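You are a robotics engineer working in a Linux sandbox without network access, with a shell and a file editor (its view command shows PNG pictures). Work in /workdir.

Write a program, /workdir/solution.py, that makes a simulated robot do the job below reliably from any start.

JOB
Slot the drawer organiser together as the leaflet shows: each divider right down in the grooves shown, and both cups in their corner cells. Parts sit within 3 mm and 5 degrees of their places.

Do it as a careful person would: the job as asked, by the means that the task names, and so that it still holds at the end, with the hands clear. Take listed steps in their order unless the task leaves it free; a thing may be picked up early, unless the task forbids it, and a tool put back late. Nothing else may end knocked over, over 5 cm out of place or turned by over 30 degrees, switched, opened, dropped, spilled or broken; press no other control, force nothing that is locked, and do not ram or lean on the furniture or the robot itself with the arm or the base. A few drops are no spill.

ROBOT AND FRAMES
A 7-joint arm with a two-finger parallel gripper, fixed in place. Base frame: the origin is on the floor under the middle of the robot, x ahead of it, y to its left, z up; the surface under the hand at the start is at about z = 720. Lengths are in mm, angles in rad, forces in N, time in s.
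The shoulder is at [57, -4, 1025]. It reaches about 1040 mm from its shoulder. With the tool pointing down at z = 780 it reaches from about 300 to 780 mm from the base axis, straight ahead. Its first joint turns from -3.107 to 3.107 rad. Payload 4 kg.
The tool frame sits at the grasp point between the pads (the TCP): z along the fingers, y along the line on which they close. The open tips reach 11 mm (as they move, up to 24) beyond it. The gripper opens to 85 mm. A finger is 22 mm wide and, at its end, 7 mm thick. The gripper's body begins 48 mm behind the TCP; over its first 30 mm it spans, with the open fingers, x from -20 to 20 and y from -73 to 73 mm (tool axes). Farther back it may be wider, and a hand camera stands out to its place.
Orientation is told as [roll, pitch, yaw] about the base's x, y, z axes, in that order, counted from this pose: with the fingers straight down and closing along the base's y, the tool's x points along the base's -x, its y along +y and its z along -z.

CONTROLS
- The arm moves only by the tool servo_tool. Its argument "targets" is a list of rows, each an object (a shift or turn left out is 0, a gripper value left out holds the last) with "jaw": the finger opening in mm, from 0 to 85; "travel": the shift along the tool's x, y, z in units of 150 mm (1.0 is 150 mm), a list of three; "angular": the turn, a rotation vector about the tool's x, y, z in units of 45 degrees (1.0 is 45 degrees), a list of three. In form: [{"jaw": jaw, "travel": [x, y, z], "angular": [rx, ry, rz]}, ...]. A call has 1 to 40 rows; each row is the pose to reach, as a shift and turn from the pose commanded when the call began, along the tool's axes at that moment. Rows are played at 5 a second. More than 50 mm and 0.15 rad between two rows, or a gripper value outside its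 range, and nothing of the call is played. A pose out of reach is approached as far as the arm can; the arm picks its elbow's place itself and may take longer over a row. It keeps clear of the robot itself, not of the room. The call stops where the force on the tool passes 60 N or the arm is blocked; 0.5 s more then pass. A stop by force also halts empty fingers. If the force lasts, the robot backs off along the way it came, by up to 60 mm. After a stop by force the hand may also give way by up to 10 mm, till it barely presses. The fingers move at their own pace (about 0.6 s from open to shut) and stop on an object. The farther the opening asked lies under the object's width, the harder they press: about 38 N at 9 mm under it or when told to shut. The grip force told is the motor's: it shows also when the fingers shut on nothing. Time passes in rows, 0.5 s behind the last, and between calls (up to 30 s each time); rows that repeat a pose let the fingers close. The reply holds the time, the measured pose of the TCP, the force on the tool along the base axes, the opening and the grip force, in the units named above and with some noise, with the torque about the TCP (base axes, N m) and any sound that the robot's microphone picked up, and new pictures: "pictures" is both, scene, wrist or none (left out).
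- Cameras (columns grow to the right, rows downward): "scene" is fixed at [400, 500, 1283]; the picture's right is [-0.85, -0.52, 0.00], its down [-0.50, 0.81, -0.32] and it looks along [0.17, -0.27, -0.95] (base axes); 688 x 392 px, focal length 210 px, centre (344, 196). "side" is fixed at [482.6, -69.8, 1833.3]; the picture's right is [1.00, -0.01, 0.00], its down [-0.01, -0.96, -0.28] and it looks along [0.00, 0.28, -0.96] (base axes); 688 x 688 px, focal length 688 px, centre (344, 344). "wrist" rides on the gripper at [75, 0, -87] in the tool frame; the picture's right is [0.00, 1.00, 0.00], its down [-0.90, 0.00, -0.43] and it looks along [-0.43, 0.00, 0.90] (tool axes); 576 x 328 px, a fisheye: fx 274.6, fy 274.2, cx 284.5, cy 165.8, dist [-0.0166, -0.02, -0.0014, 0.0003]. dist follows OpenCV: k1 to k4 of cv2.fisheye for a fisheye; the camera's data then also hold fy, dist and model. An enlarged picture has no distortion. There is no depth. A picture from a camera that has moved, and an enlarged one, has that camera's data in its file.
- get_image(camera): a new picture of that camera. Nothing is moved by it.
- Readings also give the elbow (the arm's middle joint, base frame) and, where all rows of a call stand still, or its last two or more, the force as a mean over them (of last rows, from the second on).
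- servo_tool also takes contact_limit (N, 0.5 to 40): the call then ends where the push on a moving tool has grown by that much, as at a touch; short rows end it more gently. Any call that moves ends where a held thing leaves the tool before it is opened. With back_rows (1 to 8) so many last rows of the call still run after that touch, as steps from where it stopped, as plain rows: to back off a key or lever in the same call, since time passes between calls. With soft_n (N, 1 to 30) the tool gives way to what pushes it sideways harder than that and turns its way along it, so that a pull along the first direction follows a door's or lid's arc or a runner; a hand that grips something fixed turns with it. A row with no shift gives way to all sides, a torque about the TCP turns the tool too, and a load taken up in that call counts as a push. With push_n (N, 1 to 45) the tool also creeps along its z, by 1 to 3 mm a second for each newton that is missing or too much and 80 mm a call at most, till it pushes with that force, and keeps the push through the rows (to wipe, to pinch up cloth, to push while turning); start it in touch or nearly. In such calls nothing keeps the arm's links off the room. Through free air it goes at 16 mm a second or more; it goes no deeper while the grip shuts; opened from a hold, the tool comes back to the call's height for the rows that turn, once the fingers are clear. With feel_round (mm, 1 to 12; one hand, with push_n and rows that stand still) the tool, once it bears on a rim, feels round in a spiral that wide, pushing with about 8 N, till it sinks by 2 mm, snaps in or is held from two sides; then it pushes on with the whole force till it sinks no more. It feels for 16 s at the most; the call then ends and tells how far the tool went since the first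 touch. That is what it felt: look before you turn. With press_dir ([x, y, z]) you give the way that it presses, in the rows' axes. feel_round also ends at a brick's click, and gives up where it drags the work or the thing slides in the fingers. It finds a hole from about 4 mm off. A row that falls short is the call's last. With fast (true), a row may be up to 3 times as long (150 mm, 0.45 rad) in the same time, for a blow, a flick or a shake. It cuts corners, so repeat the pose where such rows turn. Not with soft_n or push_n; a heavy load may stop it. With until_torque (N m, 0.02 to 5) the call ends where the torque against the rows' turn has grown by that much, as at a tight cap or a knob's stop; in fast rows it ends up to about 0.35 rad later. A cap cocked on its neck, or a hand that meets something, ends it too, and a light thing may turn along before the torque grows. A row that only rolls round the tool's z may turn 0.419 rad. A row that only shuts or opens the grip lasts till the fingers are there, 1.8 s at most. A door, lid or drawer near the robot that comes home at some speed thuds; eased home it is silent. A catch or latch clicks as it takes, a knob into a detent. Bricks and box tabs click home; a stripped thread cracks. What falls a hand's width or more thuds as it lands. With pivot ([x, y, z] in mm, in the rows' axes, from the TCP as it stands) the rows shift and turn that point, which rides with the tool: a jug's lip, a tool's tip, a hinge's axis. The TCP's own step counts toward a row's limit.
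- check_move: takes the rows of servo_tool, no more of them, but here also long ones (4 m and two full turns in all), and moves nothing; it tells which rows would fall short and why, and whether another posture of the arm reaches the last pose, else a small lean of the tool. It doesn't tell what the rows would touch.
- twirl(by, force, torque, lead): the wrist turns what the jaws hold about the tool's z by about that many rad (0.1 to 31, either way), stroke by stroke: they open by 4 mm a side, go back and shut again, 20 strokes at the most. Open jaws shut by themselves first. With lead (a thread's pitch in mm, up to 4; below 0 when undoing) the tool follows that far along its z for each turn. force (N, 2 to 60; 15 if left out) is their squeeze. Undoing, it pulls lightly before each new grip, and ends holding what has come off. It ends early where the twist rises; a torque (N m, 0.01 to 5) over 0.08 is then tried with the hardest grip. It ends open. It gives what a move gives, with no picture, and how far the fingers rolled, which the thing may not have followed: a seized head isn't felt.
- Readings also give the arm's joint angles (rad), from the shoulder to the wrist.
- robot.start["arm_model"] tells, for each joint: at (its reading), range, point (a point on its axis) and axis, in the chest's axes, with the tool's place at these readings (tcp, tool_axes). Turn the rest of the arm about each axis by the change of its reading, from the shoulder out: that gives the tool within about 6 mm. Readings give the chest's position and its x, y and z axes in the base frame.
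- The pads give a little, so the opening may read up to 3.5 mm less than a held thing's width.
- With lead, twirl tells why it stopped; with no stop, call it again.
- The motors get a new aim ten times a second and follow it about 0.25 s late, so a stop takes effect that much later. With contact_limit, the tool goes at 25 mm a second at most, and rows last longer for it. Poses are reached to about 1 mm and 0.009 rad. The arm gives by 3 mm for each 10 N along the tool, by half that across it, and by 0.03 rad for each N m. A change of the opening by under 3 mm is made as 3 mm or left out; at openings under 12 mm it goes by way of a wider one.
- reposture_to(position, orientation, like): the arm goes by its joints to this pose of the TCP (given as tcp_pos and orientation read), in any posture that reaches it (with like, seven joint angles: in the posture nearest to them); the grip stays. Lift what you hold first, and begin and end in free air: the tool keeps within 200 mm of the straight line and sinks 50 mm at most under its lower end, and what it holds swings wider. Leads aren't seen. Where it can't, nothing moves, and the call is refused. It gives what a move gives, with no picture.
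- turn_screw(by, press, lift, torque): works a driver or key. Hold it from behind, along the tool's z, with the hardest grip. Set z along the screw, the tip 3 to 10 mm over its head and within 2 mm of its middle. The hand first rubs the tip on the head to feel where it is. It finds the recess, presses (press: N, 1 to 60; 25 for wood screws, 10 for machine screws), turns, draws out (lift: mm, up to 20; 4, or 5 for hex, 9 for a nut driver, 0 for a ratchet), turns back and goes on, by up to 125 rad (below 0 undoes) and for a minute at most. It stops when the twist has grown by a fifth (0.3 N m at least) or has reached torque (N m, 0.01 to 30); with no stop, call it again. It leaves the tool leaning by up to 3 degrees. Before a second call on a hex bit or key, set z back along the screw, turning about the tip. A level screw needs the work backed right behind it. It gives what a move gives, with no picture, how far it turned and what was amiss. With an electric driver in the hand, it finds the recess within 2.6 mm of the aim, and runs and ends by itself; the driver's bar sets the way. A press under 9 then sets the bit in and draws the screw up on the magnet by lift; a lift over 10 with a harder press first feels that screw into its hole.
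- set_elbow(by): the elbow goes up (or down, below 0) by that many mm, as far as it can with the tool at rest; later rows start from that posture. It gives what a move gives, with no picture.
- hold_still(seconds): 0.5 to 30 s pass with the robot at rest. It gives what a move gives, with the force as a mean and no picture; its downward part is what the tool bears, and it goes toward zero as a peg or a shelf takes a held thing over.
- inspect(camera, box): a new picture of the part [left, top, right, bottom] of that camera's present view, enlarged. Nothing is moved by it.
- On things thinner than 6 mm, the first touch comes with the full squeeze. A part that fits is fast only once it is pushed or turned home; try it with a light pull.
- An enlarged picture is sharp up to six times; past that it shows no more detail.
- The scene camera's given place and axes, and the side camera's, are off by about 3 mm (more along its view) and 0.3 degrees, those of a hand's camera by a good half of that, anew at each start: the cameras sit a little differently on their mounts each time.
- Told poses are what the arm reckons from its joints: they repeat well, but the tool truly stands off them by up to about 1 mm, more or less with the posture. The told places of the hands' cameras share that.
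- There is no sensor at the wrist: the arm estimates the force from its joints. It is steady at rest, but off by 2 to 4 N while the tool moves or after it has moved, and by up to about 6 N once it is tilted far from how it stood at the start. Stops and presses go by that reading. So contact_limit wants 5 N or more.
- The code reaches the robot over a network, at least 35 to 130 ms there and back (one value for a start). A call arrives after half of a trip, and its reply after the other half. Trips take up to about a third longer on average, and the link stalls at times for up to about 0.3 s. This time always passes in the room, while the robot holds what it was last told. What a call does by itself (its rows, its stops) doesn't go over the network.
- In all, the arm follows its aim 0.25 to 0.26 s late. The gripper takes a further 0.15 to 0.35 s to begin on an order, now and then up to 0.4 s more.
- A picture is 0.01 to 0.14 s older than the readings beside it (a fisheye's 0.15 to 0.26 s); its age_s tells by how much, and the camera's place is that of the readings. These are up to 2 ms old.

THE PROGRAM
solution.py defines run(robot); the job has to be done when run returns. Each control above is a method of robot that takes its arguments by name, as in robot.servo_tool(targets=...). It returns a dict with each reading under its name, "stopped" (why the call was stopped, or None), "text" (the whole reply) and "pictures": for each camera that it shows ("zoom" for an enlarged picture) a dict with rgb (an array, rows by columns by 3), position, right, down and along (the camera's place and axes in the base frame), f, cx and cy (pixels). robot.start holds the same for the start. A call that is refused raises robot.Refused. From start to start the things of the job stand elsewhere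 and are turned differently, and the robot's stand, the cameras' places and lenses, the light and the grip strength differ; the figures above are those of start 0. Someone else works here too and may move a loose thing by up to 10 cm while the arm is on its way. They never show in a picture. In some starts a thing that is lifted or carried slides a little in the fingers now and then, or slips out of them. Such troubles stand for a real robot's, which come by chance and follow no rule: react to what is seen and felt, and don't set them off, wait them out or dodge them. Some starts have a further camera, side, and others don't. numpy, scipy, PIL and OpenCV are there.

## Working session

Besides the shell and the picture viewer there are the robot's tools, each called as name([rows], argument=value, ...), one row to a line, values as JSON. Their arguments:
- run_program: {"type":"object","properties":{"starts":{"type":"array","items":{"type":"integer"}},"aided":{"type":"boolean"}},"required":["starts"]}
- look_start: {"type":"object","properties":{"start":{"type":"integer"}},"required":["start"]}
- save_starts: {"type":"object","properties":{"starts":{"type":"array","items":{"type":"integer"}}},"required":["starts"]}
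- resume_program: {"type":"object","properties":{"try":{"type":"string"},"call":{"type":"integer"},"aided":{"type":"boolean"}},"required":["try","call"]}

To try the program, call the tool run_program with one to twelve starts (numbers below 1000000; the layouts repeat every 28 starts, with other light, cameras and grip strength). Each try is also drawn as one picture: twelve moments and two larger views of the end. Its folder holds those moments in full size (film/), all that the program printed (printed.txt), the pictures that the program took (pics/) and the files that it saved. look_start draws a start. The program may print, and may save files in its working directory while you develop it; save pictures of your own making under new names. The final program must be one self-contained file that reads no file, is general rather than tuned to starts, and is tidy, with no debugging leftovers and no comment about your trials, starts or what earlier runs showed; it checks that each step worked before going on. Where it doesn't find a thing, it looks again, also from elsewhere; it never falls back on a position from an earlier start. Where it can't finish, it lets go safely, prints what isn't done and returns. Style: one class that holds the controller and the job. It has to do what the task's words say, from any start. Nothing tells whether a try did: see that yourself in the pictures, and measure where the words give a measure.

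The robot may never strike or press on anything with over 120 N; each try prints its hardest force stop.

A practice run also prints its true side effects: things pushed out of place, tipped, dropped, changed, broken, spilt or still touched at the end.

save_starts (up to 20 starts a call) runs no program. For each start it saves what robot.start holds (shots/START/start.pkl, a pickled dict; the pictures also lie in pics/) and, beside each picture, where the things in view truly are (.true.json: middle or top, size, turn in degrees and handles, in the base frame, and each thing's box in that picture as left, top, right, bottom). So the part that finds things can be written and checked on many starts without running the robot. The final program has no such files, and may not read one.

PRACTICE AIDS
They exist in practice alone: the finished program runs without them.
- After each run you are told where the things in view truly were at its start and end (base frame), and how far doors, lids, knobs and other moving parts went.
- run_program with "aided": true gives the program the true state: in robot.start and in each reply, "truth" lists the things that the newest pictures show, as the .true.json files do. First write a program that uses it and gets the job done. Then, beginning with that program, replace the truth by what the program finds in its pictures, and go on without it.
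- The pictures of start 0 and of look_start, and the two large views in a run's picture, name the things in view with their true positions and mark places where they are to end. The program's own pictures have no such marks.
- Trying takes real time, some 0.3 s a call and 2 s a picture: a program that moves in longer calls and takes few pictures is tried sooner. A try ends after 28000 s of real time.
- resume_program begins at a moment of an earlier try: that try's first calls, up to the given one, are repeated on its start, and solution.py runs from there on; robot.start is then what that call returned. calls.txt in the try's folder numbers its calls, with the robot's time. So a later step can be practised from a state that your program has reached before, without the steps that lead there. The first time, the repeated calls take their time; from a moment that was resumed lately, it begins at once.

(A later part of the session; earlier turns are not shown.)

run_program(starts=[163,164,165,169,170,171], aided=true)

```text
start 163: the program ran to its end; ended at 1035 s after 426 calls; force stops 0; side effects: none; picture: runs/021_start163/film.png
truly, at the start (base frame, mm): long divider middle [404.0, 135.0, 752.0], turned -45.0 degrees; cross divider middle [337.0, 391.0, 752.0], turned -45.0 degrees; square cup middle [300.0, 563.0, 759.0], turned -111.0 degrees; long divider middle [593.0, 324.0, 752.0], turned -45.0 degrees; cross divider middle [660.0, 68.0, 752.0], turned -45.0 degrees; square cup middle [872.0, 9.0, 752.0], turned 41.0 degrees; short divider middle [343.0, 470.0, 752.0], turned -45.0 degrees; short divider middle [262.0, 389.0, 752.0], turned -45.0 degrees; short divider middle [739.0, 74.0, 752.0], turned -45.0 degrees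; short divider middle [658.0, -7.0, 752.0], turned -45.0 degrees; short divider middle [696.0, -46.0, 752.0], turned -45.0 degrees; bamboo drawer tray middle [499.0, 230.0, 754.0], turned -45.0 degrees; organiser kit board middle [499.0, 230.0, 732.0], turned -45.0 degrees
truly, at the end (base frame, mm): long divider middle [522.0, 255.0, 757.0], turned -45.0 degrees; cross divider middle [578.0, 152.0, 757.0], turned -45.0 degrees; square cup middle [554.0, 83.0, 764.0], turned 135.0 degrees; long divider middle [475.0, 208.0, 757.0], turned -45.0 degrees; cross divider middle [534.0, 195.0, 757.0], turned -45.0 degrees; square cup middle [647.0, 177.0, 764.0], turned 45.0 degrees; short divider middle [464.0, 359.0, 757.0], turned -45.0 degrees; short divider middle [503.0, 320.0, 757.0], turned -45.0 degrees; short divider middle [542.0, 281.0, 757.0], turned -45.0 degrees; short divider middle [456.0, 274.0, 757.0], turned 135.0 degrees; short divider middle [371.0, 266.0, 757.0], turned -45.0 degrees; bamboo drawer tray middle [499.0, 231.0, 754.0], turned -45.0 degrees; organiser kit board middle [499.0, 230.0, 732.0], turned -45.0 degrees; organiser leaflet middle [716.0, 465.0, 853.0], turned -60.0 degrees
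truly, parts that move: vice handle turns from 0 (shut) to 4900 (open) degrees: 0 at the start, 0 to 0 on the way, 0 at the end; vice jaw slides from -2 (shut) to 55 (open) mm: -2 at the start, -2 to -2 on the way, -2 at the end
DROP ('long', 0, -33) call 24
seek long v11 (2 -193 -53 up -0.00 -1.00 0.01) q 0.76 267s
seek long v14 (2 -193 -53 up -0.00 -1.00 -0.00) q 0.74 200s
setdown long (-303 -71 -25 up 0.00 0.00 1.00) call 76
DROP ('short', -60, 66.2) call 171
seek short v50 (-79 60 7 up -0.63 -0.01 -0.77) q 0.77 46s
seek short v53 (-79 61 7 up -0.64 0.01 0.76) q 0.74 38s
DROP ('short', -60, 0) call 235
seek short v69 (3 -1 -17 up -0.21 0.55 0.81) q 0.92 7s
seek short v72 (3 -1 -17 up -0.20 0.55 0.81) q 0.85 5s
DROP ('short', -115, -66.2) call 278
seek short v82 (298 -56 -26 up 0.00 0.00 1.00) q 0.94 5s
seek short v85 (298 -56 -24 up 0.00 -0.00 -1.00) q 0.76 24s
DROP ('cup', 143.1, 66) call 321
seek cup v95 (-33 67 12 up -0.74 -0.01 -0.68) q 0.85 40s
seek cup v98 (-33 67 12 up 0.00 -0.73 -0.69) q 0.84 17s
setdown cup (-276 -109 -19 up 0.00 -1.00 0.00) call 347
setdown cup (-356 -74 -18 up -0.00 0.00 1.00) call 363
setdown cup (-307 -104 -18 up -0.00 0.00 1.00) call 399
placed 11 views 115 real 1216

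start 164: the program ran to its end; ended at 2497 s after 827 calls; force stops 0; side effects: none; picture: runs/021_start164/film.png
truly, at the start (base frame, mm): long divider middle [333.0, 206.0, 752.0], turned -45.0 degrees; cross divider middle [267.0, 462.0, 752.0], turned -45.0 degrees; square cup middle [261.0, 616.0, 759.0], turned -148.0 degrees; long divider middle [523.0, 395.0, 752.0], turned -45.0 degrees; cross divider middle [589.0, 139.0, 752.0], turned -45.0 degrees; square cup middle [748.0, 82.0, 759.0], turned -49.0 degrees; short divider middle [272.0, 541.0, 752.0], turned -45.0 degrees; short divider middle [191.0, 460.0, 752.0], turned -45.0 degrees; short divider middle [668.0, 145.0, 752.0], turned -45.0 degrees; short divider middle [587.0, 64.0, 752.0], turned -45.0 degrees; short divider middle [626.0, 25.0, 752.0], turned -45.0 degrees
truly, at the end (base frame, mm): long divider middle [405.0, 279.0, 757.0], turned -45.0 degrees; cross divider middle [508.0, 223.0, 757.0], turned -45.0 degrees; square cup middle [119.0, 447.0, 758.0], turned -37.0 degrees; long divider middle [452.0, 325.0, 757.0], turned -45.0 degrees; cross divider middle [464.0, 267.0, 757.0], turned -45.0 degrees; square cup middle [577.0, 247.0, 763.0], turned -45.0 degrees; short divider middle [394.0, 430.0, 757.0], turned -45.0 degrees; short divider middle [432.0, 391.0, 757.0], turned -45.0 degrees; short divider middle [300.0, 337.0, 757.0], turned 135.0 degrees; short divider middle [471.0, 352.0, 757.0], turned -45.0 degrees; short divider middle [386.0, 345.0, 757.0], turned -45.0 degrees; bamboo drawer tray middle [428.0, 301.0, 754.0], turned -45.0 degrees; organiser kit board middle [428.0, 301.0, 732.0], turned -45.0 degrees
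truly, parts that move: vice handle turns from 0 (shut) to 4900 (open) degrees: 0 at the start, 0 to 0 on the way, 0 at the end; vice jaw slides from -2 (shut) to 55 (open) mm: -2 at the start, -2 to -2 on the way, -2 at the end
up', 143.1, 66) 179
seek cup v182 (207 59 -8 up 1.00 -0.00 0.05) q 0.80 79s
seek cup v185 (114 221 -12 up 0.52 -0.63 -0.57) q 0.64 130s
FORGET cup (114 221 -12 up 0.52 -0.63 -0.57) view 186 call 623
NOPICK ('cup', 143.1, 66) 186
seek cup v189 (206 60 -6 up -1.00 -0.00 0.02) q 0.72 145s
seek cup v192 (208 60 -7 up 0.04 -1.00 -0.03) q 0.61 121s
FORGET cup (209 60 -6 up 0.07 -1.00 -0.02) view 194 call 643
NOPICK ('cup', 143.1, 66) 194
seek cup v197 (207 60 -7 up 0.01 0.03 -1.00) q 0.72 128s
seek cup v200 (208 59 -7 up -1.00 0.04 -0.01) q 0.69 116s
SLID 202 cup 1.00 0.0
setdown cup (-354 -82 -18 up 0.00 -0.00 1.00) call 673
setdown cup (-332 -118 -19 up 0.00 1.00 0.00) call 708
FORGET cup (-332 -118 -19 up 0.00 1.00 0.00) view 209 call 712
NOPICK ('cup', 143.1, -66) 209
seek cup v212 (-333 -119 -19 up 0.00 1.00 0.00) q 0.87 9s
seek cup v215 (-333 -118 -18 up -0.00 0.02 -1.00) q 0.83 7s
SLID 217 cup 1.00 0.0
setdown cup (-326 -116 -19 up 1.00 0.00 0.00) call 741
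NOPICK ('cup', 143.1, -66) 217
NOPICK ('cup', 143.1, -66) 217
NOPICK ('cup', 143.1, -66) 217
NOPICK ('cup', 143.1, -66) 217
NOPICK ('cup', 143.1, -66) 217
NOPICK ('cup', 143.1, -66) 217
NOPICK ('cup', 143.1, -66) 217
NOPICK ('cup', 143.1, -66) 217
NOPICK ('cup', 143.1, -66) 217
NOPICK ('cup', 143.1, -66) 217
NOPICK ('cup', 143.1, -66) 217
NOPICK ('cup', 143.1, -66) 217
NOPICK ('cup', 143.1, -66) 217
NOPICK ('cup', 143.1, -66) 217
NOPICK ('cup', 143.1, -66) 217
NOPICK ('cup', 143.1, -66) 217
FORGET cup (-326 -116 -19 up 1.00 0.00 0.00) view 218 call 762
NOPICK ('cup', 143.1, -66) 218
UNWIND 763 [ 0.7  1.1 -0.4  1.5  2.7 -1.3 -0.8]
STOP 766 stopped in row 12: the arm was blocked (arm near the robot's body); the commanded pose is now the measured one
UNWIND 768 [ 1.7  0.4  0.3  1.6  3.  -1.1 -2.1]
UNWIND 773 [ 1.7  0.4  0.3  1.5  3.  -1.3 -3.1]
seek cup v221 (-329 -109 -18 up -0.02 0.01 1.00) q 0.79 14s
seek cup v224 (-329 -110 -17 up -0.01 0.00 -1.00) q 0.88 6s
STOP 794 stopped in row 5: the held thing left the tool; the commanded pose is now the measured one
setdown cup (-334 -118 -19 up -0.00 -1.00 0.00) call 794
seek cup v228 (-327 -110 -17 up 0.00 0.00 -1.00) q 0.92 9s
seek cup v231 (-327 -110 -17 up -0.01 0.00 -1.00) q 0.93 5s
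setdown cup (-321 -114 -19 up -0.00 -1.00 0.00) call 822
FORGET cup (-321 -114 -19 up -0.00 -1.00 0.00) view 234 call 826
NOPICK ('cup', 143.1, -66) 234
Stopped: a cup would not go into its place.
Not done: the cup part at 143, -66 mm in the tray.
placed 10 views 234 real 3733

start 165: the program ran to its end; ended at 912 s after 410 calls; force stops 0; side effects: none; picture: runs/021_start165/film.png
truly, at the start (base frame, mm): long divider middle [439.0, 170.0, 752.0], turned -45.0 degrees; cross divider middle [373.0, 426.0, 752.0], turned -45.0 degrees; square cup middle [376.0, 584.0, 759.0], turned -61.0 degrees; long divider middle [629.0, 360.0, 752.0], turned -45.0 degrees; cross divider middle [695.0, 104.0, 752.0], turned -45.0 degrees; square cup middle [860.0, 71.0, 759.0], turned 28.0 degrees; short divider middle [378.0, 506.0, 752.0], turned -45.0 degrees; short divider middle [297.0, 424.0, 752.0], turned -45.0 degrees; short divider middle [774.0, 109.0, 752.0], turned -45.0 degrees; short divider middle [693.0, 28.0, 752.0], turned -45.0 degrees; short divider middle [732.0, -11.0, 752.0], turned -45.0 degrees; bamboo drawer tray middle [534.0, 265.0, 754.0], turned -45.0 degrees; organiser kit board middle [534.0, 265.0, 732.0], turned -45.0 degrees
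truly, at the end (base frame, mm): long divider middle [511.0, 243.0, 757.0], turned -45.0 degrees; cross divider middle [614.0, 187.0, 757.0], turned -45.0 degrees; square cup middle [683.0, 212.0, 764.0], turned -135.0 degrees; long divider middle [558.0, 289.0, 757.0], turned -45.0 degrees; cross divider middle [570.0, 230.0, 757.0], turned 135.0 degrees; square cup middle [589.0, 118.0, 764.0], turned -135.0 degrees; short divider middle [500.0, 394.0, 757.0], turned -45.0 degrees; short divider middle [539.0, 355.0, 757.0], turned -45.0 degrees; short divider middle [406.0, 300.0, 757.0], turned -45.0 degrees; short divider middle [578.0, 316.0, 757.0], turned -45.0 degrees; short divider middle [492.0, 309.0, 757.0], turned -44.0 degrees; bamboo drawer tray middle [534.0, 266.0, 754.0], turned -45.0 degrees; organiser kit board middle [534.0, 265.0, 732.0], turned -45.0 degrees; organiser leaflet middle [722.0, 501.0, 853.0], turned -44.0 degrees
truly, parts that move: vice handle turns from 0 (shut) to 4900 (open) degrees: 0 at the start, 0 to 0 on the way, 0 at the end; vice jaw slides from -2 (shut) to 55 (open) mm: -2 at the start, -2 to -2 on the way, -2 at the end
DROP ('cross', 50.2, 0) call 66
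seek cross v23 (198 -0 -32 up -0.01 -0.81 0.58) q 0.90 16s
seek cross v26 (198 -0 -31 up 0.00 -0.80 0.59) q 0.90 12s
setdown cross (-125 -55 20 up 0.00 -0.00 1.00) call 93
DROP ('short', -5, 66.2) call 187
seek short v56 (141 75 -9 up 1.00 -0.00 -0.06) q 0.87 33s
seek short v59 (141 74 -9 up -1.00 -0.01 0.00) q 0.83 12s
setdown short (-252 -128 -25 up -0.00 0.00 -1.00) call 215
DROP ('short', -60, 0) call 246
seek short v71 (-196 -76 -25 up 0.01 -0.02 1.00) q 0.88 6s
seek short v74 (-195 -76 -25 up 0.00 -0.00 1.00) q 0.96 5s
DROP ('short', -115, -66.2) call 289
setdown short (-259 -132 -25 up -0.00 0.00 1.00) call 289
seek short v84 (-257 -130 -25 up -0.00 -0.01 1.00) q 0.94 7s
seek short v87 (-257 -131 -25 up 0.01 -0.01 -1.00) q 0.84 5s
DROP ('cup', 143.1, -66) call 352
setdown cup (-305 -108 -18 up -0.00 -0.00 1.00) call 352
seek cup v101 (-16 -2 -13 up -0.01 -1.00 0.01) q 0.86 25s
seek cup v104 (-16 -2 -14 up 0.00 1.00 0.01) q 0.89 14s
FOLLOW 106 [-0.0 0.0 0.0 | -0.0 -0.0 0.00] 0.33
setdown cup (-297 -106 -18 up -0.00 0.00 1.00) call 381
placed 11 views 113 real 762

start 169: the program ran to its end; ended at 937 s after 406 calls; force stops 0; side effects: none; picture: runs/021_start169/film.png
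truly, at the start (base frame, mm): long divider middle [368.0, 241.0, 752.0], turned -45.0 degrees; cross divider middle [302.0, 497.0, 752.0], turned -45.0 degrees; square cup middle [285.0, 653.0, 759.0], turned 108.0 degrees; long divider middle [558.0, 431.0, 752.0], turned -45.0 degrees; cross divider middle [624.0, 175.0, 752.0], turned -45.0 degrees; square cup middle [750.0, 134.0, 759.0], turned -45.0 degrees; short divider middle [308.0, 576.0, 752.0], turned -45.0 degrees; short divider middle [226.0, 495.0, 752.0], turned -45.0 degrees; short divider middle [704.0, 180.0, 752.0], turned -45.0 degrees; short divider middle [622.0, 99.0, 752.0], turned -45.0 degrees; short divider middle [661.0, 60.0, 752.0], turned -45.0 degrees; bamboo drawer tray middle [463.0, 336.0, 754.0], turned -45.0 degrees; organiser kit board middle [463.0, 336.0, 732.0], turned -45.0 degrees
truly, at the end (base frame, mm): long divider middle [441.0, 313.0, 757.0], turned -45.0 degrees; cross divider middle [543.0, 258.0, 757.0], turned -45.0 degrees; square cup middle [520.0, 189.0, 764.0], turned 135.0 degrees; long divider middle [488.0, 360.0, 757.0], turned -45.0 degrees; cross divider middle [500.0, 302.0, 757.0], turned -45.0 degrees; square cup middle [613.0, 283.0, 764.0], turned -45.0 degrees; short divider middle [430.0, 464.0, 757.0], turned -45.0 degrees; short divider middle [469.0, 426.0, 757.0], turned -45.0 degrees; short divider middle [507.0, 387.0, 757.0], turned -45.0 degrees; short divider middle [336.0, 371.0, 757.0], turned 135.0 degrees; short divider middle [422.0, 379.0, 757.0], turned -45.0 degrees; bamboo drawer tray middle [464.0, 336.0, 754.0], turned -45.0 degrees; organiser kit board middle [463.0, 336.0, 732.0], turned -45.0 degrees; organiser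 leaflet middle [704.0, 540.0, 853.0], turned -46.0 degrees
truly, parts that move: vice handle turns from 0 (shut) to 4900 (open) degrees: 0 at the start, 0 to 0 on the way, 0 at the end; vice jaw slides from -2 (shut) to 55 (open) mm: -2 at the start, -2 to -2 on the way, -2 at the end
DROP ('cross', 50.2, 0) call 66
seek cross v23 (99 -2 19 up 0.00 -0.00 1.00) q 0.82 13s
seek cross v26 (99 -1 19 up 0.00 0.00 1.00) q 0.76 142s
DROP ('short', -60, 66.2) call 151
seek short v48 (-87 60 8 up -0.61 -0.04 0.79) q 0.69 41s
seek short v51 (-87 61 7 up 0.63 -0.04 -0.77) q 0.69 39s
DROP ('short', -60, 0) call 215
seek short v67 (300 -56 -35 up -0.00 0.90 -0.43) q 0.82 8s
seek short v70 (300 -55 -35 up -0.00 0.90 0.43) q 0.83 6s
DROP ('short', -115, -66.2) call 259
setdown short (-267 -129 -25 up 0.00 0.00 1.00) call 259
seek short v80 (245 -54 -35 up -0.00 -0.88 -0.47) q 0.87 4s
seek short v83 (244 -54 -34 up 0.00 -0.88 -0.48) q 0.82 5s
setdown short (-229 -131 -25 up 0.00 0.00 1.00) call 287
DROP ('cup', 143.1, -66) call 337
seek cup v99 (-18 3 8 up -0.67 0.01 -0.74) q 0.82 23s
seek cup v102 (-18 1 9 up 0.70 0.00 -0.72) q 0.91 23s
setdown cup (-297 -104 -19 up 1.00 0.00 0.00) call 363
SLID 106 cup 1.00 -0.0
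setdown cup (79 -65 27 up 0.00 -0.00 1.00) call 378
placed 11 views 113 real 875

start 170: the program ran to its end; ended at 916 s after 170 calls; force stops 0; side effects: none; picture: runs/021_start170/film.png
truly, at the start (base frame, mm): long divider middle [404.0, 276.0, 752.0], turned -45.0 degrees; cross divider middle [337.0, 532.0, 752.0], turned -45.0 degrees; square cup middle [243.0, 704.0, 754.0], turned 91.0 degrees; long divider middle [593.0, 466.0, 752.0], turned -45.0 degrees; cross divider middle [660.0, 210.0, 752.0], turned -45.0 degrees; square cup middle [785.0, 170.0, 759.0], turned -45.0 degrees; short divider middle [343.0, 612.0, 752.0], turned -45.0 degrees; short divider middle [262.0, 530.0, 752.0], turned -45.0 degrees; short divider middle [739.0, 216.0, 752.0], turned -45.0 degrees; short divider middle [658.0, 134.0, 752.0], turned -45.0 degrees; short divider middle [697.0, 95.0, 752.0], turned -45.0 degrees; bamboo drawer tray middle [499.0, 371.0, 754.0], turned -45.0 degrees; organiser kit board middle [499.0, 371.0, 732.0], turned -45.0 degrees
truly, at the end (base frame, mm): long divider middle [389.0, 263.0, 738.0], turned -45.0 degrees; cross divider middle [337.0, 532.0, 752.0], turned -45.0 degrees; square cup middle [243.0, 704.0, 754.0], turned 91.0 degrees; long divider middle [476.0, 348.0, 757.0], turned -45.0 degrees; cross divider middle [660.0, 210.0, 752.0], turned -45.0 degrees; square cup middle [785.0, 170.0, 759.0], turned -45.0 degrees; short divider middle [343.0, 612.0, 752.0], turned -45.0 degrees; short divider middle [262.0, 530.0, 752.0], turned -45.0 degrees; short divider middle [739.0, 215.0, 752.0], turned -45.0 degrees; short divider middle [658.0, 134.0, 752.0], turned -45.0 degrees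; short divider middle [697.0, 95.0, 752.0], turned -45.0 degrees; bamboo drawer tray middle [499.0, 371.0, 754.0], turned -45.0 degrees; organiser kit board middle [499.0, 371.0, 732.0], turned -45.0 degrees
DROP ('long', 0, -33) call 24
seek long v11 (-12 106 7 up 0.02 0.50 -0.86) q 0.57 338s
seek long v14 None 260s
seek long v17 (-24 -148 -32 up -0.02 -0.60 0.80) q 0.67 254s
seek long v20 None 168s
seek long v23 (5 115 -6 up -0.01 -0.57 -0.82) q 0.61 171s
seek long v26 (-5 -146 -28 up 0.01 -0.67 -0.74) q 0.76 188s
FORGET long (-5 -146 -28 up 0.01 -0.67 -0.74) view 33 call 89
NOPICK ('long', 0, 33) 33
seek long v36 (-0 -33 -18 up 0.00 0.01 1.00) q 0.50 142s
seek long v39 (0 -33 -20 up -0.00 0.00 1.00) q 0.08 140s
seek long v42 (-12 -150 -34 up 0.02 -0.60 -0.80) q 0.72 154s
seek long v45 (0 -32 -20 up -0.00 0.01 1.00) q 0.36 114s
seek long v48 None 106s
seek long v51 None 75s
seek long v54 (-1 -153 -38 up 0.00 0.60 -0.80) q 0.83 94s
UNWIND 141 [-0.1  1.  -1.6  1.7  1.   1.5  0.7]
seek long v57 None 122s
seek long v60 None 119s
seek long v63 (-1 -153 -38 up -0.00 0.60 -0.80) q 0.70 150s
seek long v66 (0 -32 -21 up -0.00 -0.01 1.00) q 0.03 140s
Stopped: no long was found.
Not done: the long part at 0, 33 mm in the tray.
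Not done: the cross part at 50, 0 mm in the tray.
Not done: the cross part at 112, 0 mm in the tray.
Not done: the short part at -115, 66 mm in the tray.
Not done: the short part at -60, 66 mm in the tray.
Not done: the short part at -5, 66 mm in the tray.
Not done: the short part at -60, 0 mm in the tray.
Not done: the short part at -115, -66 mm in the tray.
Not done: the cup part at 143, 66 mm in the tray.
Not done: the cup part at 143, -66 mm in the tray.
placed 1 views 66 real 3045

start 171: the program ran to its end; ended at 1353 s after 401 calls; force stops 0; side effects: none; picture: runs/021_start171/film.png
truly, at the start (base frame, mm): long divider middle [439.0, 241.0, 752.0], turned -45.0 degrees; cross divider middle [373.0, 497.0, 752.0], turned -45.0 degrees; square cup middle [333.0, 637.0, 759.0], turned -79.0 degrees; long divider middle [629.0, 430.0, 752.0], turned -45.0 degrees; cross divider middle [695.0, 175.0, 752.0], turned -45.0 degrees; square cup middle [830.0, 126.0, 759.0], turned -68.0 degrees; short divider middle [378.0, 576.0, 752.0], turned -45.0 degrees; short divider middle [297.0, 495.0, 752.0], turned -45.0 degrees; short divider middle [774.0, 180.0, 752.0], turned -45.0 degrees; short divider middle [693.0, 99.0, 752.0], turned -45.0 degrees; short divider middle [732.0, 60.0, 752.0], turned -45.0 degrees; bamboo drawer tray middle [534.0, 336.0, 754.0], turned -45.0 degrees; organiser kit board middle [534.0, 336.0, 732.0], turned -45.0 degrees
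truly, at the end (base frame, mm): long divider middle [512.0, 313.0, 757.0], turned -45.0 degrees; cross divider middle [615.0, 257.0, 757.0], turned -45.0 degrees; square cup middle [333.0, 637.0, 759.0], turned -79.0 degrees; long divider middle [559.0, 359.0, 757.0], turned -45.0 degrees; cross divider middle [571.0, 301.0, 757.0], turned -45.0 degrees; square cup middle [830.0, 126.0, 759.0], turned -68.0 degrees; short divider middle [444.0, 513.0, 760.0], turned -45.0 degrees; short divider middle [501.0, 464.0, 757.0], turned -45.0 degrees; short divider middle [540.0, 425.0, 757.0], turned -45.0 degrees; short divider middle [579.0, 386.0, 757.0], turned -45.0 degrees; short divider middle [493.0, 379.0, 757.0], turned 135.0 degrees; bamboo drawer tray middle [535.0, 336.0, 754.0], turned -45.0 degrees; organiser kit board middle [534.0, 336.0, 732.0], turned -45.0 degrees; organiser leaflet middle [807.0, 488.0, 853.0], turned -42.0 degrees; orange t-shirt middle [901.0, -86.0, 764.0], its own corners (two of the hem, then the upper outer ends) [[840.0, -157.0, 723.0], [895.0, -65.0, 722.0], [935.0, -234.0, 732.0], [810.0, -92.0, 721.0]], the middle of its top edge [1001.0, -30.0, 725.0], 12% lying open
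truly, parts that move: vice handle turns from 0 (shut) to 4900 (open) degrees: 0 at the start, 0 to 0 on the way, 0 at the end
DROP ('long', 0, 33) call 45
seek long v17 (8 85 0 up 0.12 -0.01 0.99) q 0.71 304s
seek long v20 (8 85 0 up 0.12 -0.02 0.99) q 0.81 27s
DROP ('short', -115, 66.2) call 131
seek short v42 (-192 56 -8 up -0.64 -0.19 0.74) q 0.49 42s
seek short v45 (-119 89 7 up 0.33 -0.17 -0.93) q 0.63 29s
NOPICK ('short', -115, 66.2) 46
seek short v49 None 44s
seek short v52 (-183 68 3 up -0.54 -0.57 0.62) q 0.59 33s
seek short v55 None 43s
seek short v58 None 45s
seek short v61 None 18s
seek short v64 None 16s
seek short v67 None 30s
seek short v70 None 23s
DROP ('short', -60, 0) call 280
seek short v92 (55 -16 3 up 0.00 1.00 -0.02) q 0.84 9s
seek short v95 (55 -17 3 up 0.00 1.00 -0.02) q 0.76 45s
setdown short (-234 -130 -25 up -0.00 0.00 1.00) call 308
seek short v106 (-182 62 5 up 0.71 -0.57 -0.42) q 0.76 39s
seek short v109 (-189 61 -10 up 0.02 0.12 -0.99) q 0.53 28s
seek short v112 None 31s
seek short v115 None 22s
seek short v118 (14 -65 8 up -0.20 0.70 0.69) q 0.47 16s
seek short v121 (-173 60 12 up 0.65 -0.73 -0.23) q 0.58 38s
seek short v124 (150 -27 24 up -0.01 0.19 -0.98) q 0.52 27s
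seek short v127 None 25s
seek short v130 (159 60 4 up 0.08 0.98 -0.18) q 0.38 24s
seek short v133 (15 15 -11 up -0.82 0.57 0.04) q 0.51 24s
Stopped: no short was found.
Not done: the short part at -115, -66 mm in the tray.
Not done: the cup part at 143, 66 mm in the tray.
Not done: the cup part at 143, -66 mm in the tray.
placed 8 views 133 real 1562
```

```bash
cd /workdir; head -c 5000 runs/021_start164/printed.txt; cat dev/off.py dev/d4.py dev/s1.py
```

```text
DROP ('long', 0, 33) call 45
seek long v17 (-2 115 -15 up -0.00 0.33 0.95) q 0.80 47s
seek long v20 (-2 115 -15 up -0.01 0.33 0.95) q 0.79 119s
setdown long (-310 -87 -25 up 0.00 -0.00 1.00) call 75
STOP 132 stopped in row 6: the held thing left the tool; the commanded pose is now the measured one
seek cross v41 (-228 1 -26 up -0.00 -0.00 1.00) q 0.93 6s
seek cross v44 (-228 1 -25 up 0.00 0.01 1.00) q 0.90 8s
NOINSERT ('short', -115, 66.2) view 55 call 182
DROP ('short', -5, 66.2) call 238
seek short v73 (195 20 -19 up -0.84 0.55 0.01) q 0.92 8s
seek short v76 (196 20 -19 up 0.85 0.53 -0.01) q 0.95 5s
setdown short (-258 -120 -42 up -0.00 -1.00 0.00) call 266
DROP ('short', -60, 0) call 297
seek short v88 (344 -54 -21 up -0.02 0.54 0.84) q 0.87 3s
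seek short v91 (344 -54 -19 up -0.02 0.52 0.85) q 0.65 38s
DROP ('short', -115, -66.2) call 342
setdown short (-225 -122 -25 up 0.00 0.00 1.00) call 342
seek short v101 (-256 -123 -42 up -0.03 1.00 -0.01) q 0.87 5s
seek short v104 (-256 -123 -42 up -0.01 -1.00 -0.01) q 0.89 6s
STOP 365 stopped in row 7: the held thing left the tool; the commanded pose is now the measured one
setdown short (-199 -125 -25 up -0.00 -0.00 1.00) call 365
UNWIND 365 [ 1.6  0.4  0.1  2.4  1.7  0.3 -2.4]
seek short v108 (-223 -111 -42 up 0.00 -1.00 -0.07) q 0.85 4s
seek short v111 (-223 -111 -43 up -0.00 -1.00 0.00) q 0.81 3s
setdown short (-282 -122 -42 up 0.00 -1.00 0.00) call 394
setdown short (-255 -129 -25 up 0.00 -0.00 1.00) call 412
DROP ('cup', 143.1, 66) call 444
seek cup v126 (207 55 -3 up -0.20 -0.97 -0.10) q 0.80 23s
seek cup v129 (207 59 -8 up -0.01 -0.03 -1.00) q 0.65 167s
FORGET cup (207 59 -8 up -0.01 -0.03 -1.00) view 130 call 459
NOPICK ('cup', 143.1, 66) 130
seek cup v133 (207 59 -7 up -0.00 -0.02 -1.00) q 0.78 81s
seek cup v136 (207 59 -6 up -1.00 0.00 -0.02) q 0.67 153s
setdown cup (-228 -121 -18 up 0.00 -0.00 1.00) call 487
setdown cup (-269 -117 -18 up 0.00 -0.00 1.00) call 500
setdown cup (-267 -116 -18 up -0.00 -0.00 1.00) call 513
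STOP 521 stopped in row 10: the held thing left the tool; the commanded pose is now the measured one
setdown cup (-277 -119 -18 up -0.00 -0.00 1.00) call 521
seek cup v146 (-276 -119 -18 up 0.00 -0.00 -1.00) q 0.95 12s
seek cup v149 (-276 -119 -18 up 0.00 -0.01 -1.00) q 0.92 9s
FORGET cup (208 57 -2 up -0.99 0.11 -0.02) view 152 call 542
NOPICK ('cup', 143.1, 66) 152
seek cup v155 (207 60 -7 up -1.00 -0.01 -0.05) q 0.80 60s
seek cup v158 (207 59 -7 up 1.00 -0.04 -0.02) q 0.62 127s
FORGET cup (208 57 -2 up 1.00 -0.09 -0.01) view 160 call 560
NOPICK ('cup', 143.1, 66) 160
seek cup v163 (207 59 -7 up 1.00 0.01 -0.07) q 0.81 54s
seek cup v166 (113 220 -12 up -0.53 0.63 -0.57) q 0.52 120s
seek cup v169 (212 58 -10 up 0.98 -0.21 0.02) q 0.72 169s
seek cup v172 (116 221 -12 up -0.53 -0.58 -0.61) q 0.59 120s
UNWIND 592 [-0.2  1.  -1.7  1.8  0.9  1.6  0.7]
seek cup v175 (-25 150 -9 up 0.68 -0.59 -0.43) q 0.64 190s
seek cup v178 (175 259 -27 up 0.01 0.05 1.00) q 0.63 134s
FORGET cup (175 259 -27 up 0.01 0.05 1.00) view 179 call 608
NOPICK ('cup', 143.1, 66) 179
seek cup v182 (207 59 -8 up 1.00 -0.00 0.05) q 0.80 79s
seek cup v185 (114 221 -12 up 0.52 -0.63 -0.57) q 0.64 130s
FORGET cup (114 221 -12 up 0.52 -0.63 -0.57) view 186 call 623
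NOPICK ('cup', 143.1, 66) 186
seek cup v189 (206 60 -6 up -1.00 -0.00 0.02) q 0.72 145s
seek cup v192 (208 60 -7 up 0.04 -1.00 -0.03) q 0.61 121s
FORGET cup (209 60 -6 up 0.07 -1.00 -0.02) view 194 call 643
NOPICK ('cup', 143.1, 66) 194
seek cup v197 (207 60 -7 up 0.01 0.03 -1.00) q 0.72 128s
seek cup v200 (208 59 -7 up -1.00 0.04 -0.01) q 0.69 116s
SLID 202 cup 1.00 0.0
setdown cup (-354 -82 -18 up 0.00 -0.00 1.00) call 673
setdown cup (-332 -118 -19 up 0.00 1.00 0.00) call 708
FORGET cup (-332 -118 -19 up 0.00 1.00 0.00) view 209 call 712
NOPICK ('cup', 143.1, -66) 209
seek cup v212 (-333 -119 -19 up 0.00 1.00 0.00) q 0.87 9s
seek cup v215 (-333 -118 -18 up -0.00 0.02 -1.00) q 0.83 7s
SLID 217 cup 1.00 0.0
setdown cup (-326 -116 -19 up 1.00 0.00 0.00) call 741
NOPICK ('cup', 143.1, -66) 217
NOPICK ('cup', 143.1, -66) 217
NOPICK ('cup', 143.1, -66) 217
NOPICK ('cup', 143.1, -66) 217
NOPICK ('cup', 143.1, -66) 217
NOPICK ('cup', 143.1, -66) 217
NOPICK ('cup', 143.1, -66) 217
NOPICK ('cup', 143.1, -66) 217
NOPICK ('cup', 143.1, -66) 217
NOPICK ('cup', 143.1, -66) 217
NOPICK ('cup', 143.1, -66) 217
NOPICK ('cup', 143.1, -66) 217
NOPICK ('cup', 143.1, -66) 217
NOPICK ('cup', 143.1, -66) 217
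NOPICK ('cup', 143.1, -66) 217
NOPICK ('cup', 143.1, -66) 217
FORGET cup (-326 -116 -19 up 1.00 0.00 0.00) view 218 call 762
NOPICK ('cup', 143.1, -66) 218
UNWIND 763 [ 0.7  1.1 -0.4  1.5  2.7 -1.3 -0.8]
STOP 766 stopped in row 12: the arm was blocked (arm near the robot's body); the commanded pose is now the measured one
UNWIND 768 [ 1.7  0.4  0.3  1.6  3.  -1.1 -2.1]
UNWIND 773 [ 1.7  0.4  0.3  1.5  3.  -1.3 -3.1]
seek cup v221 (-329 -109 -18 up -0.02 0.01 1.00) q 0.79 14s
seek cup v224 (-329 -110 -17 up -0.01 0.00 -1.00) q 0.88import sys,time,pickle,glob; sys.path.insert(0,'dev')
from main import *
from col import centre
from vis import save
np.set_printoptions(suppress=True, linewidth=200, precision=2)
TR=lambda s: Organiser.pose(*centre(s%28)[:2],777,rz=-np.pi/4)
class Fake:
    def __init__(s,start): s.start=start
    def get_image(s,camera): return {'pictures':{'wrist':s.pic}}
def mk(s): 
    return Organiser(Fake(pickle.load(open(f'shots/{s%28}/start.pkl','rb'))))
def rec(run,n): return pickle.load(open(f'runs/{run}/v{n:03d}.pkl','rb'))
def feed(o,run,n,state=False):
    d=rec(run,n); o.robot.pic=d['pic']; o.tool=d['tool']; o.gap=d['gap']
    if state:
        o.mount_error=d['mount']; o.mounts=d['mounts']; o.cast=d['cast']; o.tray=d['tray']; o.parts=d['parts']; o.held=d['held']; o.hold=d['hold']
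    return o.look()
def rel(o,T):
    t = o.twist(inv(o.tray.T) @ T); return '[%.1f %.1f %.1f | %.1f %.1f %.2f]' % (*t[:3], *np.degrees(t[3:]))
def draw(o,view,things,k=1.5,box=None):
    im=np.asarray(view.lens['rgb']).copy(); im[view.usable==0]=im[view.usable==0]//4*3+np.uint8([0,0,40])
    im=cv2.resize(im,None,fx=k,fy=k,interpolation=cv2.INTER_CUBIC)
    for t in things:
        ch=o.in_sight(view,t); q=(o.project(view,o.carry(t.T,o.models[t.kind].edges.point[ch]))+.5)*k-.5
        for x,y in np.rint(q).astype(int):
            if k>=3: cv2.circle(im,(int(x),int(y)),1,(0,255,255),-1)
            else: im[y,x]=(0,255,255)
    if box: im=im[int(box[1]*k):int(box[3]*k),int(box[0]*k):int(box[2]*k)]
    return im
def grid(f,ims,c=2):
    while len(ims)%c: ims.append(ims[0]*0)
    save(f,np.vstack([np.hstack(ims[i:i+c]) for i in range(0,len(ims),c)]))
from off import *
ims=[]
for a in sys.argv[1:]:
    run,ns=a.split(':'); s=int(run.split('start')[1]); o=mk(s)
    for n in map(int,ns.split(',')):
        im=np.asarray(rec(run,n)['pic']['rgb']); ims.append(im[:250,88:488])
grid('/tmp/a.png',ims,3)
from off import *
NAME={'long':'long divider','cross':'cross divider','short':'short divider','cup':'square cup'}
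CASES=[('018_start162','long',9),('018_start162','short',53),('018_start162','short',69),('018_start162','cup',83),('018_start163','long',15),('018_start163','short',59),('018_start163','short',63),('018_start163','short',67),('018_start164','long',15),('018_start165','cross',21),('018_start165','short',43),('018_start165','short',59),('018_start166','cross',35),('018_start166','short',77),('018_start166','cup',89),('018_start167','long',15),('018_start167','short',37),('018_start167','short',48),('018_start167','short',83),('018_start167','short',87),('018_start167','short',91),('018_start167','cup',110)]
def case(run,kind,n,count=3):
    o=mk(int(run.split('start')[1])); vs=[]; tr=[]
    for k in range(n,n+count):
        v=feed(o,run,k,True); o.fit([v],[],[o.tray],view_sigma=(0.5,0.5,0.5,.001,.001,.001)); vs.append(v)
        tr+=[np.array(t['centre']) for t in rec(run,k)['truth'] or [] if t['name']==NAME[kind]]
    o.board=Record(kind='board',T=o.tray.T@o.pose(z=-45))
    near=np.mean([(inv(o.tray.T)@v.tool)[:2,3] for v in vs[-3:]],0)
    tr=[c for c in tr if all(norm(c-o.middle(p)[:3,3])>8 for p in o.parts)]
    return o,vs,near,(inv(o.tray.T)@np.r_[tr[-1],1])[:3] if tr else np.full(3,np.nan)
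def lie(o,p):
    M=inv(o.tray.T)@o.middle(p); return '(%.0f %.0f %.0f up %.2f %.2f %.2f)'%(*M[:3,3],*M[2,:3])
if __name__=='__main__':
  for run,kind,n in CASES[int(sys.argv[1])::2]:
    o,vs,near,tr=case(run,kind,n); t=time.time()
    p=o.seek(kind,vs,near,True)
    print(run[-3:],kind,n,'off %.0f'%norm(tr[:2]-near),'true',tr.round(),p and '%s q%.2f/%d err %.0f'%(lie(o,p),p.quality,p.seen,norm((inv(o.tray.T)@o.middle(p))[:3,3]-tr)),'%.0fs'%(time.time()-t),flush=True)
```

```bash
cd /workdir; export OMP_NUM_THREADS=1 OPENBLAS_NUM_THREADS=1; python3 dev/d4.py 021_start164:127,128,129,130,146,149,209,212,215 
```

```text
(no output)
```

View /tmp/a.png

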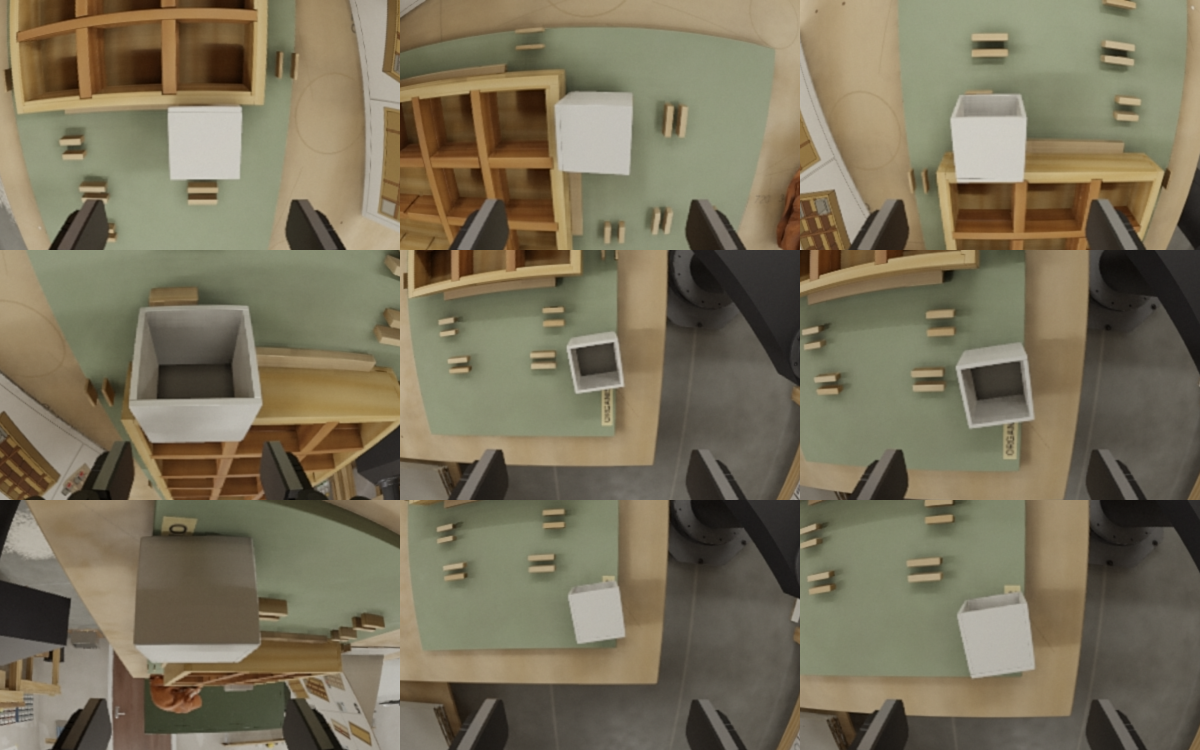

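```bash
cd /workdir; export OMP_NUM_THREADS=1 OPENBLAS_NUM_THREADS=1; python3 dev/d4.py 021_start170:9,10,11,24,25,26 021_start171:43,44,45,46,104,105; grep -n "play\|UNWIND\|plan" runs/021_start164/log.txt | awk -F: '$1>0' | grep -A12 "play 74[2-9]" | cut -c1-220 | head -24
```

```text
640:    play 744 37 {} stop: None F [-2.3, 0.5, 4.1] gap 82.0 err [18.7 0.3 12.6 | -96.6 -0.8 62.75] q [ 1.2  1.2 -1.   2.5  2.3  1.8 -2.7]
644:    plan cup (-326 -116 -19 up 1.00 0.00 0.00) cost 9.7 left 1 w 52 tilt 58 0s
645:    play 745 24 {} stop: None F [0.6, 0.5, 3.5] gap 82.0 err [18.7 2.7 13.4 | -95.7 -1.0 62.22] q [ 1.1  1.4 -1.2  2.5  2.3  2.  -2.5]
649:    plan cup (-326 -116 -19 up 1.00 0.00 0.00) cost 9.7 left 1 w 52 tilt 58 0s
650:    play 746 24 {} stop: None F [-0.1, -0.4, 2.6] gap 82.0 err [18.8 5.2 14.0 | -94.9 -1.5 61.35] q [ 1.1  1.4 -1.2  2.5  2.3  2.  -2.5]
654:    plan cup (-326 -116 -19 up 1.00 0.00 0.00) cost 9.7 left 1 w 52 tilt 58 0s
655:    play 747 24 {} stop: None F [-0.3, -1.1, 3.0] gap 82.0 err [19.1 7.4 14.6 | -94.0 -2.0 61.16] q [ 1.1  1.4 -1.3  2.5  2.4  2.  -2.4]
659:    plan cup (-326 -116 -19 up 1.00 0.00 0.00) cost 9.7 left 1 w 52 tilt 58 0s
660:    play 748 24 {} stop: None F [-1.2, -0.8, 3.3] gap 82.0 err [19.3 9.4 15.4 | -92.9 -2.1 60.41] q [ 1.   1.5 -1.3  2.5  2.4  2.  -2.4]
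664:    plan cup (-326 -116 -19 up 1.00 0.00 0.00) cost 9.7 left 1 w 52 tilt 58 0s
665:    play 749 24 {} stop: None F [0.8, -0.9, 2.2] gap 82.0 err [19.5 11.2 15.7 | -92.1 -2.2 59.92] q [ 1.   1.5 -1.3  2.5  2.4  2.1 -2.3]
669:    plan cup (-326 -116 -19 up 1.00 0.00 0.00) cost 9.7 left 1 w 52 tilt 58 0s
670:    play 750 23 {} stop: None F [-1.4, -0.5, 4.2] gap 82.0 err [18.8 14.2 16.8 | -91.2 -2.7 59.24] q [ 1.   1.5 -1.3  2.5  2.5  2.1 -2.2]
674:    plan cup (-326 -116 -19 up 1.00 0.00 0.00) cost 9.7 left 1 w 52 tilt 58 0s
675:    play 751 23 {} stop: None F [-1.1, -0.3, 3.0] gap 82.0 err [19.5 15.6 16.7 | -90.0 -3.1 59.03] q [ 1.   1.5 -1.4  2.5  2.5  2.1 -2.2]
679:    plan cup (-326 -116 -19 up 1.00 0.00 0.00) cost 9.7 left 1 w 52 tilt 58 0s
680:    play 752 23 {} stop: None F [-1.1, -0.5, 2.5] gap 82.0 err [19.3 18.4 16.7 | -89.0 -3.2 58.40] q [ 0.9  1.6 -1.4  2.5  2.5  2.  -2.1]
684:    plan cup (-326 -116 -19 up 1.00 0.00 0.00) cost 9.7 left 1 w 52 tilt 58 0s
685:    play 753 23 {} stop: None F [-0.5, -0.5, 2.9] gap 82.0 err [19.3 19.8 17.0 | -88.2 -3.2 57.81] q [ 0.9  1.6 -1.4  2.5  2.5  2.1 -2. ]
689:    plan cup (-326 -116 -19 up 1.00 0.00 0.00) cost 9.7 left 1 w 52 tilt 58 0s
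690:    play 754 23 {} stop: None F [-0.8, -0.2, 3.6] gap 82.0 err [19.5 22.1 17.2 | -87.1 -3.9 56.82] q [ 0.9  1.6 -1.5  2.5  2.6  2.1 -1.9]
694:    plan cup (-326 -116 -19 up 1.00 0.00 0.00) cost 9.7 left 1 w 52 tilt 58 0s
695:    play 755 23 {} stop: None F [0.1, -0.5, 2.9] gap 82.0 err [18.8 24.1 17.6 | -85.8 -3.8 55.99] q [ 0.9  1.7 -1.5  2.5  2.6  2.  -1.9]
```

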